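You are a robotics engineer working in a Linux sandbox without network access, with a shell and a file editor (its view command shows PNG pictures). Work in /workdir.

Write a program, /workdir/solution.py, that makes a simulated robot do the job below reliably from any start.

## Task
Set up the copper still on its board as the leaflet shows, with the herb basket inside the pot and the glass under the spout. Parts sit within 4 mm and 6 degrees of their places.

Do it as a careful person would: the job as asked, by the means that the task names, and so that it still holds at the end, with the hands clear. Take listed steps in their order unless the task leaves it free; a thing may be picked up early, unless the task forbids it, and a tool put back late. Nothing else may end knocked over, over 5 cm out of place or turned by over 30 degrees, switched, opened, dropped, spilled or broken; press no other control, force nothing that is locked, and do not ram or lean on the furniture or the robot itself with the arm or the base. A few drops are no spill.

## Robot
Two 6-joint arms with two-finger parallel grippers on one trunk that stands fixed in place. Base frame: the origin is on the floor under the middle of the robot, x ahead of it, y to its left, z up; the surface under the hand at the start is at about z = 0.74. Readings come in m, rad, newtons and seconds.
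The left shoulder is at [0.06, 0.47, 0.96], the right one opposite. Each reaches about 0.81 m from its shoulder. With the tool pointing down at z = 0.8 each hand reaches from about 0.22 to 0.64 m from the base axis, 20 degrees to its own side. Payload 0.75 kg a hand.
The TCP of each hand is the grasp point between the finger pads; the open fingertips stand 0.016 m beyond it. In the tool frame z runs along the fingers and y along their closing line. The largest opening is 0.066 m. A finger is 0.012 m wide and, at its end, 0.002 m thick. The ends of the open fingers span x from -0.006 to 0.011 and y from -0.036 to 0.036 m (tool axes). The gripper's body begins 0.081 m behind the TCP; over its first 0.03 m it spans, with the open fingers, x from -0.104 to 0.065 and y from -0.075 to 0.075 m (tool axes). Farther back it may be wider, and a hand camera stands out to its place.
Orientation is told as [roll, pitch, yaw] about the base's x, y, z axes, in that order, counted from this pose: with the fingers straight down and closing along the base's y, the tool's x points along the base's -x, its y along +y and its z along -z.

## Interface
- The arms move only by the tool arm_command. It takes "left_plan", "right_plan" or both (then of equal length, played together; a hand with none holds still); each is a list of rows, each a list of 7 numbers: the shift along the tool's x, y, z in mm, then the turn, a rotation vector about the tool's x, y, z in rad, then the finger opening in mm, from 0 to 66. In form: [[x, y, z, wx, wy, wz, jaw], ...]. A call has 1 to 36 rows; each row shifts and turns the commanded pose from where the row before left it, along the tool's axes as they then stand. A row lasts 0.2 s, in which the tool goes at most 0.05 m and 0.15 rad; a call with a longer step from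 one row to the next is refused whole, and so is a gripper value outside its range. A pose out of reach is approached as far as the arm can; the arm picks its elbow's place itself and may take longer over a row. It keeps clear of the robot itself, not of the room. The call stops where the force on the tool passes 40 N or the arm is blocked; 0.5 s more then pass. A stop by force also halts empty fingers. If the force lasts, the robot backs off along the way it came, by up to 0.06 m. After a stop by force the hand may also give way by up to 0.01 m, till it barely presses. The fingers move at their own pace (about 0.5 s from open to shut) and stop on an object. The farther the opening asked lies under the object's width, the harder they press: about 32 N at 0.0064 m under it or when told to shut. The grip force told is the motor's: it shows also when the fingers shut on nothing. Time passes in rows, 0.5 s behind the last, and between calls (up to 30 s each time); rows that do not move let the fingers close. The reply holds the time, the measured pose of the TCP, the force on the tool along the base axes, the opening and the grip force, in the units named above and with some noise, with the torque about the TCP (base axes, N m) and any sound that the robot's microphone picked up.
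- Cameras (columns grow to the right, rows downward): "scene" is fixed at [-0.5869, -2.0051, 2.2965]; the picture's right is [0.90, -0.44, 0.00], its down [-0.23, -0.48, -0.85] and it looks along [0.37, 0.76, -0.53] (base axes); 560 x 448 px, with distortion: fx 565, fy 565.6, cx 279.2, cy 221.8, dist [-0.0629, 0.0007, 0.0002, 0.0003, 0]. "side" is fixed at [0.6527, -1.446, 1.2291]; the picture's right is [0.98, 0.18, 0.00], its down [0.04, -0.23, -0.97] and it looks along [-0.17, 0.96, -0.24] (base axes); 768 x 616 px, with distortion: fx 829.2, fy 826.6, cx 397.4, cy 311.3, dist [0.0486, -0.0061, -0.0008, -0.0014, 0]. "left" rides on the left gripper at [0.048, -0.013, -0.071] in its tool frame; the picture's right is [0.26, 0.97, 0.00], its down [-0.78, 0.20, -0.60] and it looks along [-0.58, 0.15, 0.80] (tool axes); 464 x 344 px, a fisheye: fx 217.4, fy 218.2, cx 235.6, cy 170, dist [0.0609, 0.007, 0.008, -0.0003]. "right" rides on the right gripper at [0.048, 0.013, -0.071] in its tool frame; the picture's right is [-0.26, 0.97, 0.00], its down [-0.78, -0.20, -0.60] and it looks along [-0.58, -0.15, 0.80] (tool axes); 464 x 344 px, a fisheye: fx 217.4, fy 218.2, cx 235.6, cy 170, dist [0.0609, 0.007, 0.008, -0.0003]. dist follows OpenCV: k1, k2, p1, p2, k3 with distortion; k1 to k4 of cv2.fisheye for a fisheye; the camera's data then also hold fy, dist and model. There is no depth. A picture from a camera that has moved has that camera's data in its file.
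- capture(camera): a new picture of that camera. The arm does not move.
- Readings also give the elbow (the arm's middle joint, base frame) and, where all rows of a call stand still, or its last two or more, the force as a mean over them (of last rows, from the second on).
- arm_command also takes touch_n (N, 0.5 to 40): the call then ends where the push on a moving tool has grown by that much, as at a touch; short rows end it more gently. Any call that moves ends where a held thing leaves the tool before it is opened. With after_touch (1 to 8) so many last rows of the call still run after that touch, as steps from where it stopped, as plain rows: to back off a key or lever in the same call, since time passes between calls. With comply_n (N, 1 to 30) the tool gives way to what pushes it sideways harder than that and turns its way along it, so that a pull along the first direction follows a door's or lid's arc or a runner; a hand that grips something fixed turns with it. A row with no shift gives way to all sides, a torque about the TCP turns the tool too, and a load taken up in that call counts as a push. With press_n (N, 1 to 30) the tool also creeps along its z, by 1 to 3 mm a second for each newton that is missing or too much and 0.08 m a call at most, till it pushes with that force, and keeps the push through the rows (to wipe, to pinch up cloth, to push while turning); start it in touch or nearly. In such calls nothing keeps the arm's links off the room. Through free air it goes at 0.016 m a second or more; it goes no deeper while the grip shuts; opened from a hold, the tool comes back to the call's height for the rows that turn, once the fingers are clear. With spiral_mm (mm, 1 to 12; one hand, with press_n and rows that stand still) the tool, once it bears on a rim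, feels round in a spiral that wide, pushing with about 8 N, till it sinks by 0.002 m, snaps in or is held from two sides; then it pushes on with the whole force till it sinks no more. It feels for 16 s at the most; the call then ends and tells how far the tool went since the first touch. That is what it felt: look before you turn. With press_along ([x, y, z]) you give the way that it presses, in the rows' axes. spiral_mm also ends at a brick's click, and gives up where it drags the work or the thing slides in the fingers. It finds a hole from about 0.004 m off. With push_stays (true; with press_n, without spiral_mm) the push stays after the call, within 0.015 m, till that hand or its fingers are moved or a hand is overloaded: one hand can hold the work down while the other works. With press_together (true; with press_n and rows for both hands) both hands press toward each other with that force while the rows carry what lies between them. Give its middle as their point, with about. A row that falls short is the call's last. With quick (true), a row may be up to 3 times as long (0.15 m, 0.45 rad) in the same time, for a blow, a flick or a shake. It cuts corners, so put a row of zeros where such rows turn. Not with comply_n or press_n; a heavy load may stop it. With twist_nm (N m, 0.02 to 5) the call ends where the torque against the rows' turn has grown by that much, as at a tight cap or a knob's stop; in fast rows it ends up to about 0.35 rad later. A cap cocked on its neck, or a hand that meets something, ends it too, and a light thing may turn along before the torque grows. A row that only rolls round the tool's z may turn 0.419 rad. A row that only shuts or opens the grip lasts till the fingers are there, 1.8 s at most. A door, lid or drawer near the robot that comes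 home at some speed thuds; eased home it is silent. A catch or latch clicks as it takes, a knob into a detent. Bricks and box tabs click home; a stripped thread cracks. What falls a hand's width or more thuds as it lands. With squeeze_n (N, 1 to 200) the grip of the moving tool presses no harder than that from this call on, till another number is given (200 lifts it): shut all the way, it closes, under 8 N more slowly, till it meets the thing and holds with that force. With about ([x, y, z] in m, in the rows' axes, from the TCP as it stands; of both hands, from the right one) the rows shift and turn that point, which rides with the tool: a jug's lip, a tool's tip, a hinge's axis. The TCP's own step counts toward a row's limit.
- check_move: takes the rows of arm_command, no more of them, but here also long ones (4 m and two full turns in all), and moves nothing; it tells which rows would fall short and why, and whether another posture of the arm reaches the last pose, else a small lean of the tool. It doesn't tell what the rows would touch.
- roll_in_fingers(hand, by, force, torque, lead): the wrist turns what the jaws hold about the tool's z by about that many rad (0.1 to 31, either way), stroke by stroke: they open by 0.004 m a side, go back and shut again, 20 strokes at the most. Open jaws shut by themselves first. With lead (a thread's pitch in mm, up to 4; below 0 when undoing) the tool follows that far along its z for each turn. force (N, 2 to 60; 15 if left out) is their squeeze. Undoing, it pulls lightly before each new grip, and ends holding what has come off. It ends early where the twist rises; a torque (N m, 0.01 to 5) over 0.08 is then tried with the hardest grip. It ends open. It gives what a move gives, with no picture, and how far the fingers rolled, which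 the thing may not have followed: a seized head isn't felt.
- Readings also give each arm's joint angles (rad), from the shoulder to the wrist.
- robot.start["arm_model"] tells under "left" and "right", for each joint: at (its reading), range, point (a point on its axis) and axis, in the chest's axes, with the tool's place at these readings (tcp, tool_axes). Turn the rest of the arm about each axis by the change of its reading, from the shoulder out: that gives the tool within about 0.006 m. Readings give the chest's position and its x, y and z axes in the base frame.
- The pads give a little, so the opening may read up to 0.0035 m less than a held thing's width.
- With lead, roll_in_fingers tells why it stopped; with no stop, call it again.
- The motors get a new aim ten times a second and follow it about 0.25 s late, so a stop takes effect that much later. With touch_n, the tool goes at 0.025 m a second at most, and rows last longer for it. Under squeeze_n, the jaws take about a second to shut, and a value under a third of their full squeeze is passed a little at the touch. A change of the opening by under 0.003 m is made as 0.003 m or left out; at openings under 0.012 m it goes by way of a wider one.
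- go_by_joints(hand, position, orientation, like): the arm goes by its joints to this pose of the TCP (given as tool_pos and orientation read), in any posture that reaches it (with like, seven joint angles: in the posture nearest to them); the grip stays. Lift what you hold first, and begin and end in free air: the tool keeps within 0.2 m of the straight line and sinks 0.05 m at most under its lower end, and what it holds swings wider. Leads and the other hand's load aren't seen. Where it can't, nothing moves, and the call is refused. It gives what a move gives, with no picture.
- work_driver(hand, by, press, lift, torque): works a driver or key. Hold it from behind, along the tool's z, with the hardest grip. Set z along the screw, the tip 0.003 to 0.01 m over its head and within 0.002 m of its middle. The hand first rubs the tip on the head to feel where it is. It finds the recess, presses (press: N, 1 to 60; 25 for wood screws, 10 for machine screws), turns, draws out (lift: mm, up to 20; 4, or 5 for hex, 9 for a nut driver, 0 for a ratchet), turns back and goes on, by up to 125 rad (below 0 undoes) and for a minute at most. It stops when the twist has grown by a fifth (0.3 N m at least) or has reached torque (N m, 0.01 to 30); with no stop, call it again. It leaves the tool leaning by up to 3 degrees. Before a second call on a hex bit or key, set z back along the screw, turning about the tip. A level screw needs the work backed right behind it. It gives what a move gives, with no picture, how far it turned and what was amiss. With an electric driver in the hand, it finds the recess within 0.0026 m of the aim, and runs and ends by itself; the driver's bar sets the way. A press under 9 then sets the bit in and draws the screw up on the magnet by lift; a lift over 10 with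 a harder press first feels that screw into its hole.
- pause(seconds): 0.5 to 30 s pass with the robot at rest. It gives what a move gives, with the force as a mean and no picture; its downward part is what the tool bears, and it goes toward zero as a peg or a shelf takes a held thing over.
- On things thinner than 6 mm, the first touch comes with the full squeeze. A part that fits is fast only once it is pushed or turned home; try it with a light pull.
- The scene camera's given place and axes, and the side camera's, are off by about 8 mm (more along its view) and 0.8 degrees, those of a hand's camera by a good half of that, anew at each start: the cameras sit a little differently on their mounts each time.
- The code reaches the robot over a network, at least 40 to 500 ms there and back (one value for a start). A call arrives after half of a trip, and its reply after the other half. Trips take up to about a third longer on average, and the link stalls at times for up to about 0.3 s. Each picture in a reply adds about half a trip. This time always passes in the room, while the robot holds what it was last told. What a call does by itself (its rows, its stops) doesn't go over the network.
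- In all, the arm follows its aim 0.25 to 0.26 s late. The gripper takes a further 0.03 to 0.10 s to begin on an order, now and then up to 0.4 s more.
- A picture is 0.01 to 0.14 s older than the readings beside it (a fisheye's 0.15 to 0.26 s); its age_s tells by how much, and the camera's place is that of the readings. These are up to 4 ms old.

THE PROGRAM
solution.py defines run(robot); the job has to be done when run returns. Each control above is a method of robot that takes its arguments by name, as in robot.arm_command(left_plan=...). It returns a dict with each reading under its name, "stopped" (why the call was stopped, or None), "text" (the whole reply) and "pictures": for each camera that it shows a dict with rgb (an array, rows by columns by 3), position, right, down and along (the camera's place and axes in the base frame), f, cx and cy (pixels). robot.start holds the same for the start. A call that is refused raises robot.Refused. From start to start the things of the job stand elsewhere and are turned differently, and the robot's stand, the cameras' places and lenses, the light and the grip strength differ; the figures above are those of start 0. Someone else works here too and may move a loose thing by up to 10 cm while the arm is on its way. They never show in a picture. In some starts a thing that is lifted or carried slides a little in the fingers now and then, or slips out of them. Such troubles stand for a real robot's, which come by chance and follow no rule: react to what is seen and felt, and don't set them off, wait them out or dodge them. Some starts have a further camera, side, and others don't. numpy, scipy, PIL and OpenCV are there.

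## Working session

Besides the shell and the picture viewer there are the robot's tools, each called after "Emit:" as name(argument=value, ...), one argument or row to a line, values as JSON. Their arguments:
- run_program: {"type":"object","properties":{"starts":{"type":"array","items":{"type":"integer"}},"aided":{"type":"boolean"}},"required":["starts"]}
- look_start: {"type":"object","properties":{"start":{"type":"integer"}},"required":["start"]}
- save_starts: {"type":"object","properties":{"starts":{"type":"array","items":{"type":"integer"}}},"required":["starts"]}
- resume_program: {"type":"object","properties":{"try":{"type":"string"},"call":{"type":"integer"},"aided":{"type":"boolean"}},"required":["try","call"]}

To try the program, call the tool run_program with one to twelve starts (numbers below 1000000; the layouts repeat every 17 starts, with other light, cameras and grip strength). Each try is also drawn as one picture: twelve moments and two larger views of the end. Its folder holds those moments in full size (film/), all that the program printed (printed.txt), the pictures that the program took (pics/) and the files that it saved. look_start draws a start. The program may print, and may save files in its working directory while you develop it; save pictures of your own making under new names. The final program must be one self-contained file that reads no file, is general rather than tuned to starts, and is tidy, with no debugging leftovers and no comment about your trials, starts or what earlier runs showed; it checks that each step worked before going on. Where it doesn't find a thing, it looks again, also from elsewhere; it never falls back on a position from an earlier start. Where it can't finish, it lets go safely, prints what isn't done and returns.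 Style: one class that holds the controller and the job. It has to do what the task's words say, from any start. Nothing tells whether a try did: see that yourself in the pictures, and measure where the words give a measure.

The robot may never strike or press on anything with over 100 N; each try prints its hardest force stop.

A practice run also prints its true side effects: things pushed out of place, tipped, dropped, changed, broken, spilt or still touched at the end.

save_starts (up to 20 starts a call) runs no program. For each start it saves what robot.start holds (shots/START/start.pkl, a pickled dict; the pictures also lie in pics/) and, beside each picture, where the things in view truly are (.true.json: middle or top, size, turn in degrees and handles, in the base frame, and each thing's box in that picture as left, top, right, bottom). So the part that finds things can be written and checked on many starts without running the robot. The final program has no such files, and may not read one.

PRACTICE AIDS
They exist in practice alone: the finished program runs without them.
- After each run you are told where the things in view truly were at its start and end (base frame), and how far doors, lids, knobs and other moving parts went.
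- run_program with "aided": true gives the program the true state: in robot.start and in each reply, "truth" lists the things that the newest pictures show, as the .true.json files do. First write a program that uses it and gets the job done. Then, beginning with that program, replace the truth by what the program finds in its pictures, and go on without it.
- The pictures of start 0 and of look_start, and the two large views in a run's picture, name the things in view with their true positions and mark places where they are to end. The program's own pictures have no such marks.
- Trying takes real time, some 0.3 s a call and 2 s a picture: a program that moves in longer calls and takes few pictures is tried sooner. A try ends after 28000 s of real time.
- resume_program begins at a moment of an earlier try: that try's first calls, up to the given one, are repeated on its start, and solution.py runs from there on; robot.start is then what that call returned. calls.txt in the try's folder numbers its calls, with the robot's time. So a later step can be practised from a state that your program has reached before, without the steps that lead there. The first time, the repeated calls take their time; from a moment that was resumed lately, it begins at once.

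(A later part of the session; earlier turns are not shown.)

View /workdir/dev/a.png

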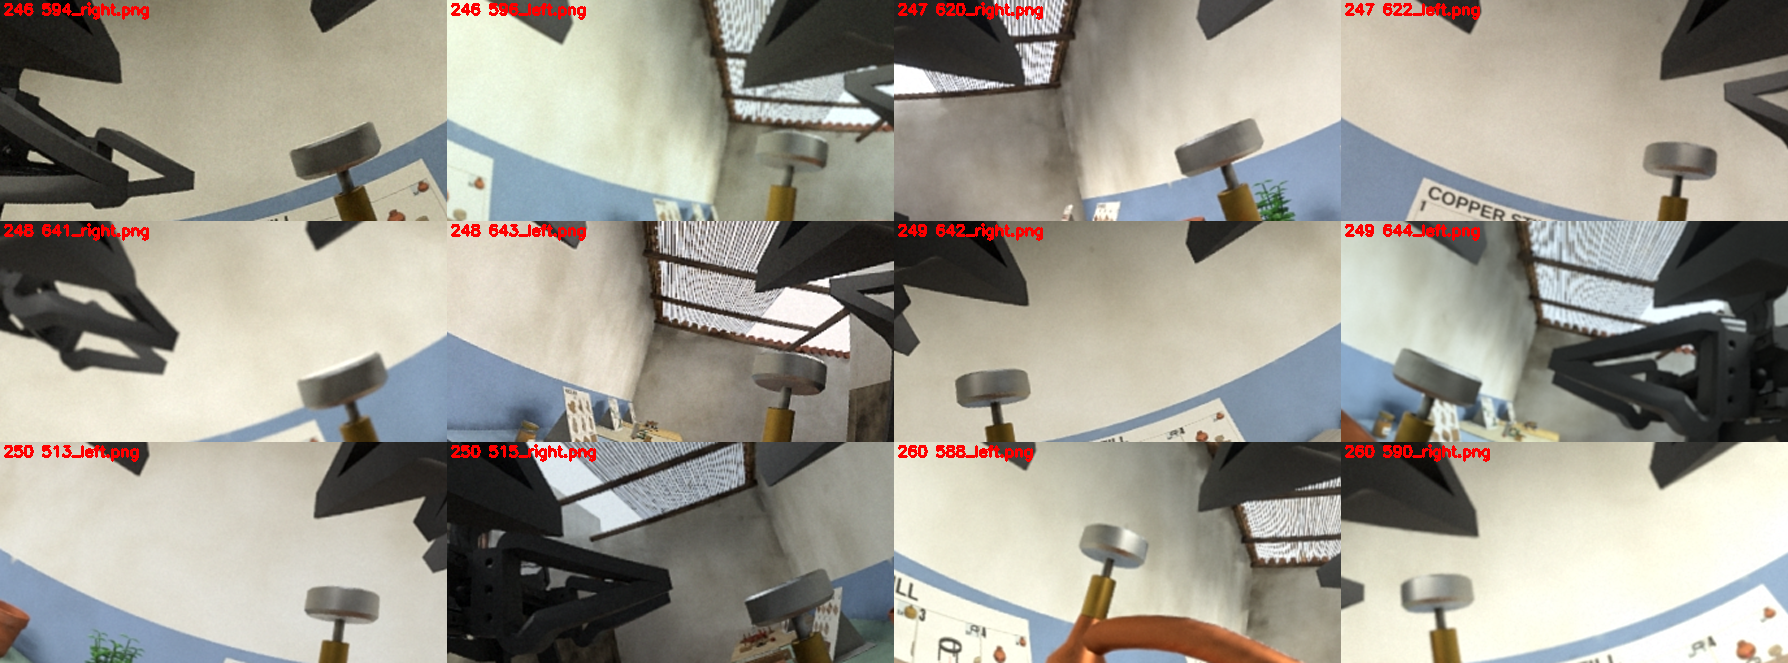

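View /workdir/runs/057_start247/film.png

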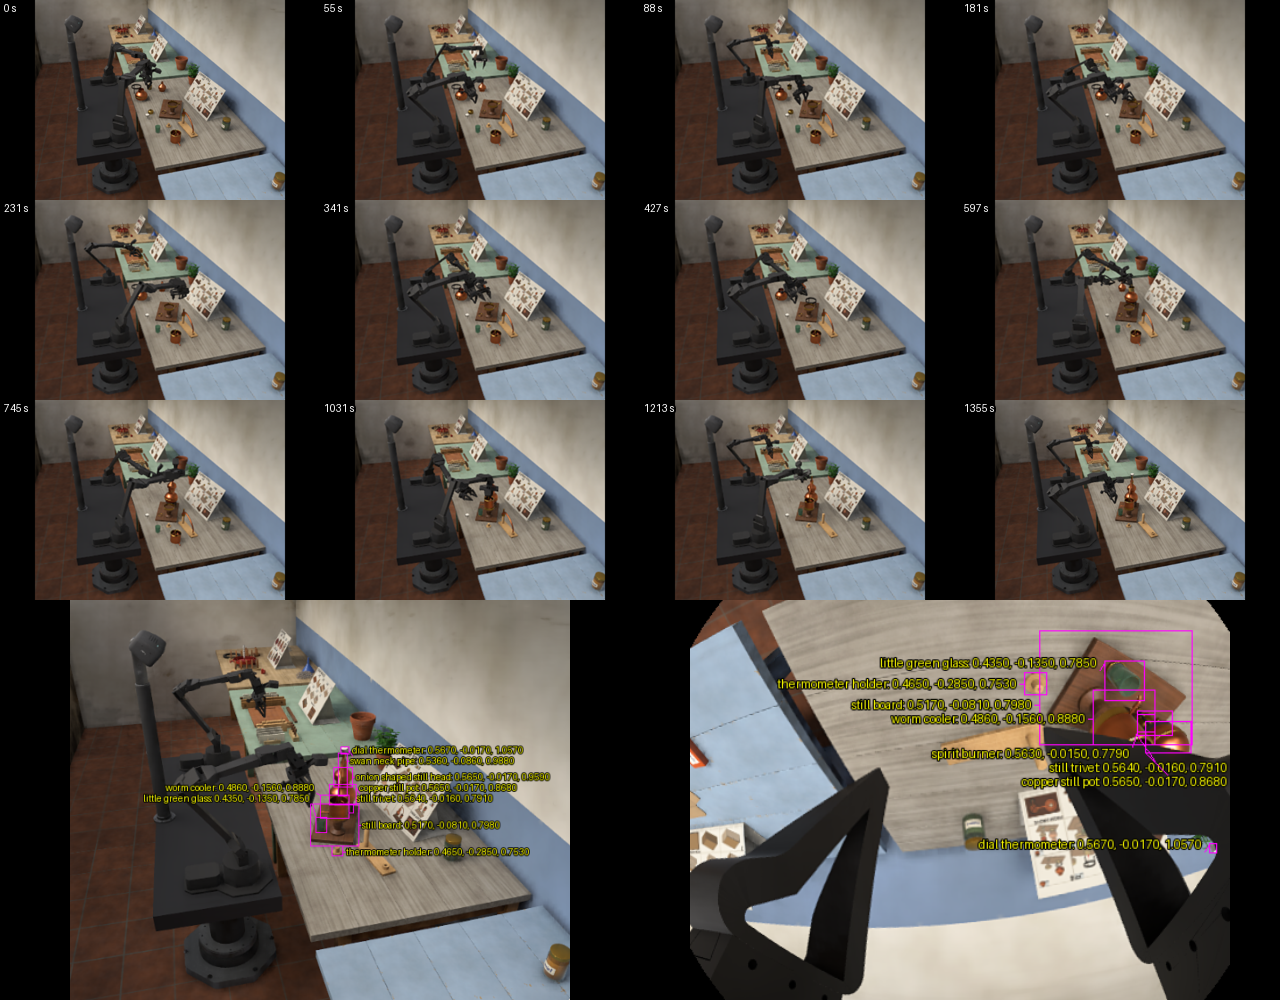

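```bash
cd /workdir && cmp solution.py dev/solution_056.py && echo "same as tested version" && python -c "import ast;ast.parse(open('solution.py').read());print('parses')" && wc -l solution.py && grep -nE "^(class|def|import|from) " solution.py | head -60 && echo "--- file access / truth:" && grep -nE "open\(|np\.load|pickle|imread|imwrite|truth|\.save\(" solution.py
```

```text
same as tested version
parses
2611 solution.py
7:from collections import Counter
8:from contextlib import suppress
9:from itertools import product
10:from types import SimpleNamespace
12:import cv2
13:import numpy as np
14:from scipy.interpolate import CubicSpline
15:from scipy.linalg import block_diag
16:from scipy.sparse.csgraph import dijkstra
17:from scipy.spatial import ConvexHull, cKDTree
18:from scipy.spatial.transform import Rotation
28:def unit(v):
32:def skew(v):
36:def rotation(v):
40:def frame(position=(0, 0, 0), axes=np.eye(3)):
46:def spin(angle):
50:def raised(pose, height):
54:def inverse(pose):
58:def apply(pose, points):
62:def nudge(twist):
67:def gap(a, b):
73:def carried(pose):
79:def heading(pose):
83:def lean(pose):
87:def wrapped(angle, period=2 * np.pi):
91:def between(a, b, step=0.015, turn=0.1):
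98:def spread(shift, turn):
106:def curve(points, density=3):
113:def solid(skins, creases, distance, low, high, faces=()):
117:def turned(outline, hidden=(), at=(0, 0), arc=(0, 360)):
163:def ring(inner, outer, bottom, top, **place):
167:def rod(radius, bottom, top, **place):
171:def tube(path, first_radius, last_radius):
187:def straight_crease(a, b, outward, spacing=2.5 * MM):
193:def convex(corners):
209:def slab(length, width, height, bevel):
229:def shape(*solids):
246:def distance_to(model, points, limit=0.03):
256:def distance_table(model, cell, limit=0.03):
264:def contour(model, eye):
276:def blocked(model, eye, points, margin=0.0):
352:def turns_of(name, step):
357:def middle_of(name):
361:def laid(name, turn):
367:def stances(name, fallen):
401:def aimed(azimuth, tilt):
406:def linkage(hand, joints):
421:def joints_for(hand, tools):
438:def strain(joints, spare=0.0):
447:def is_stretched(joints):
452:def torques_of(chain, centre, mass):
457:def weight_torques(hand, chain):
464:def shoulder_torques(hand, tools, mass):
474:def servo_lag(weight, load):
496:def finger(side):
503:def finger_edges(width):
525:def hand_pieces(tool, width):
534:def hand_room(tool, width, points):
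544:def finger_corners(width):
551:def project(lens, points):
--- file access / truth:
```

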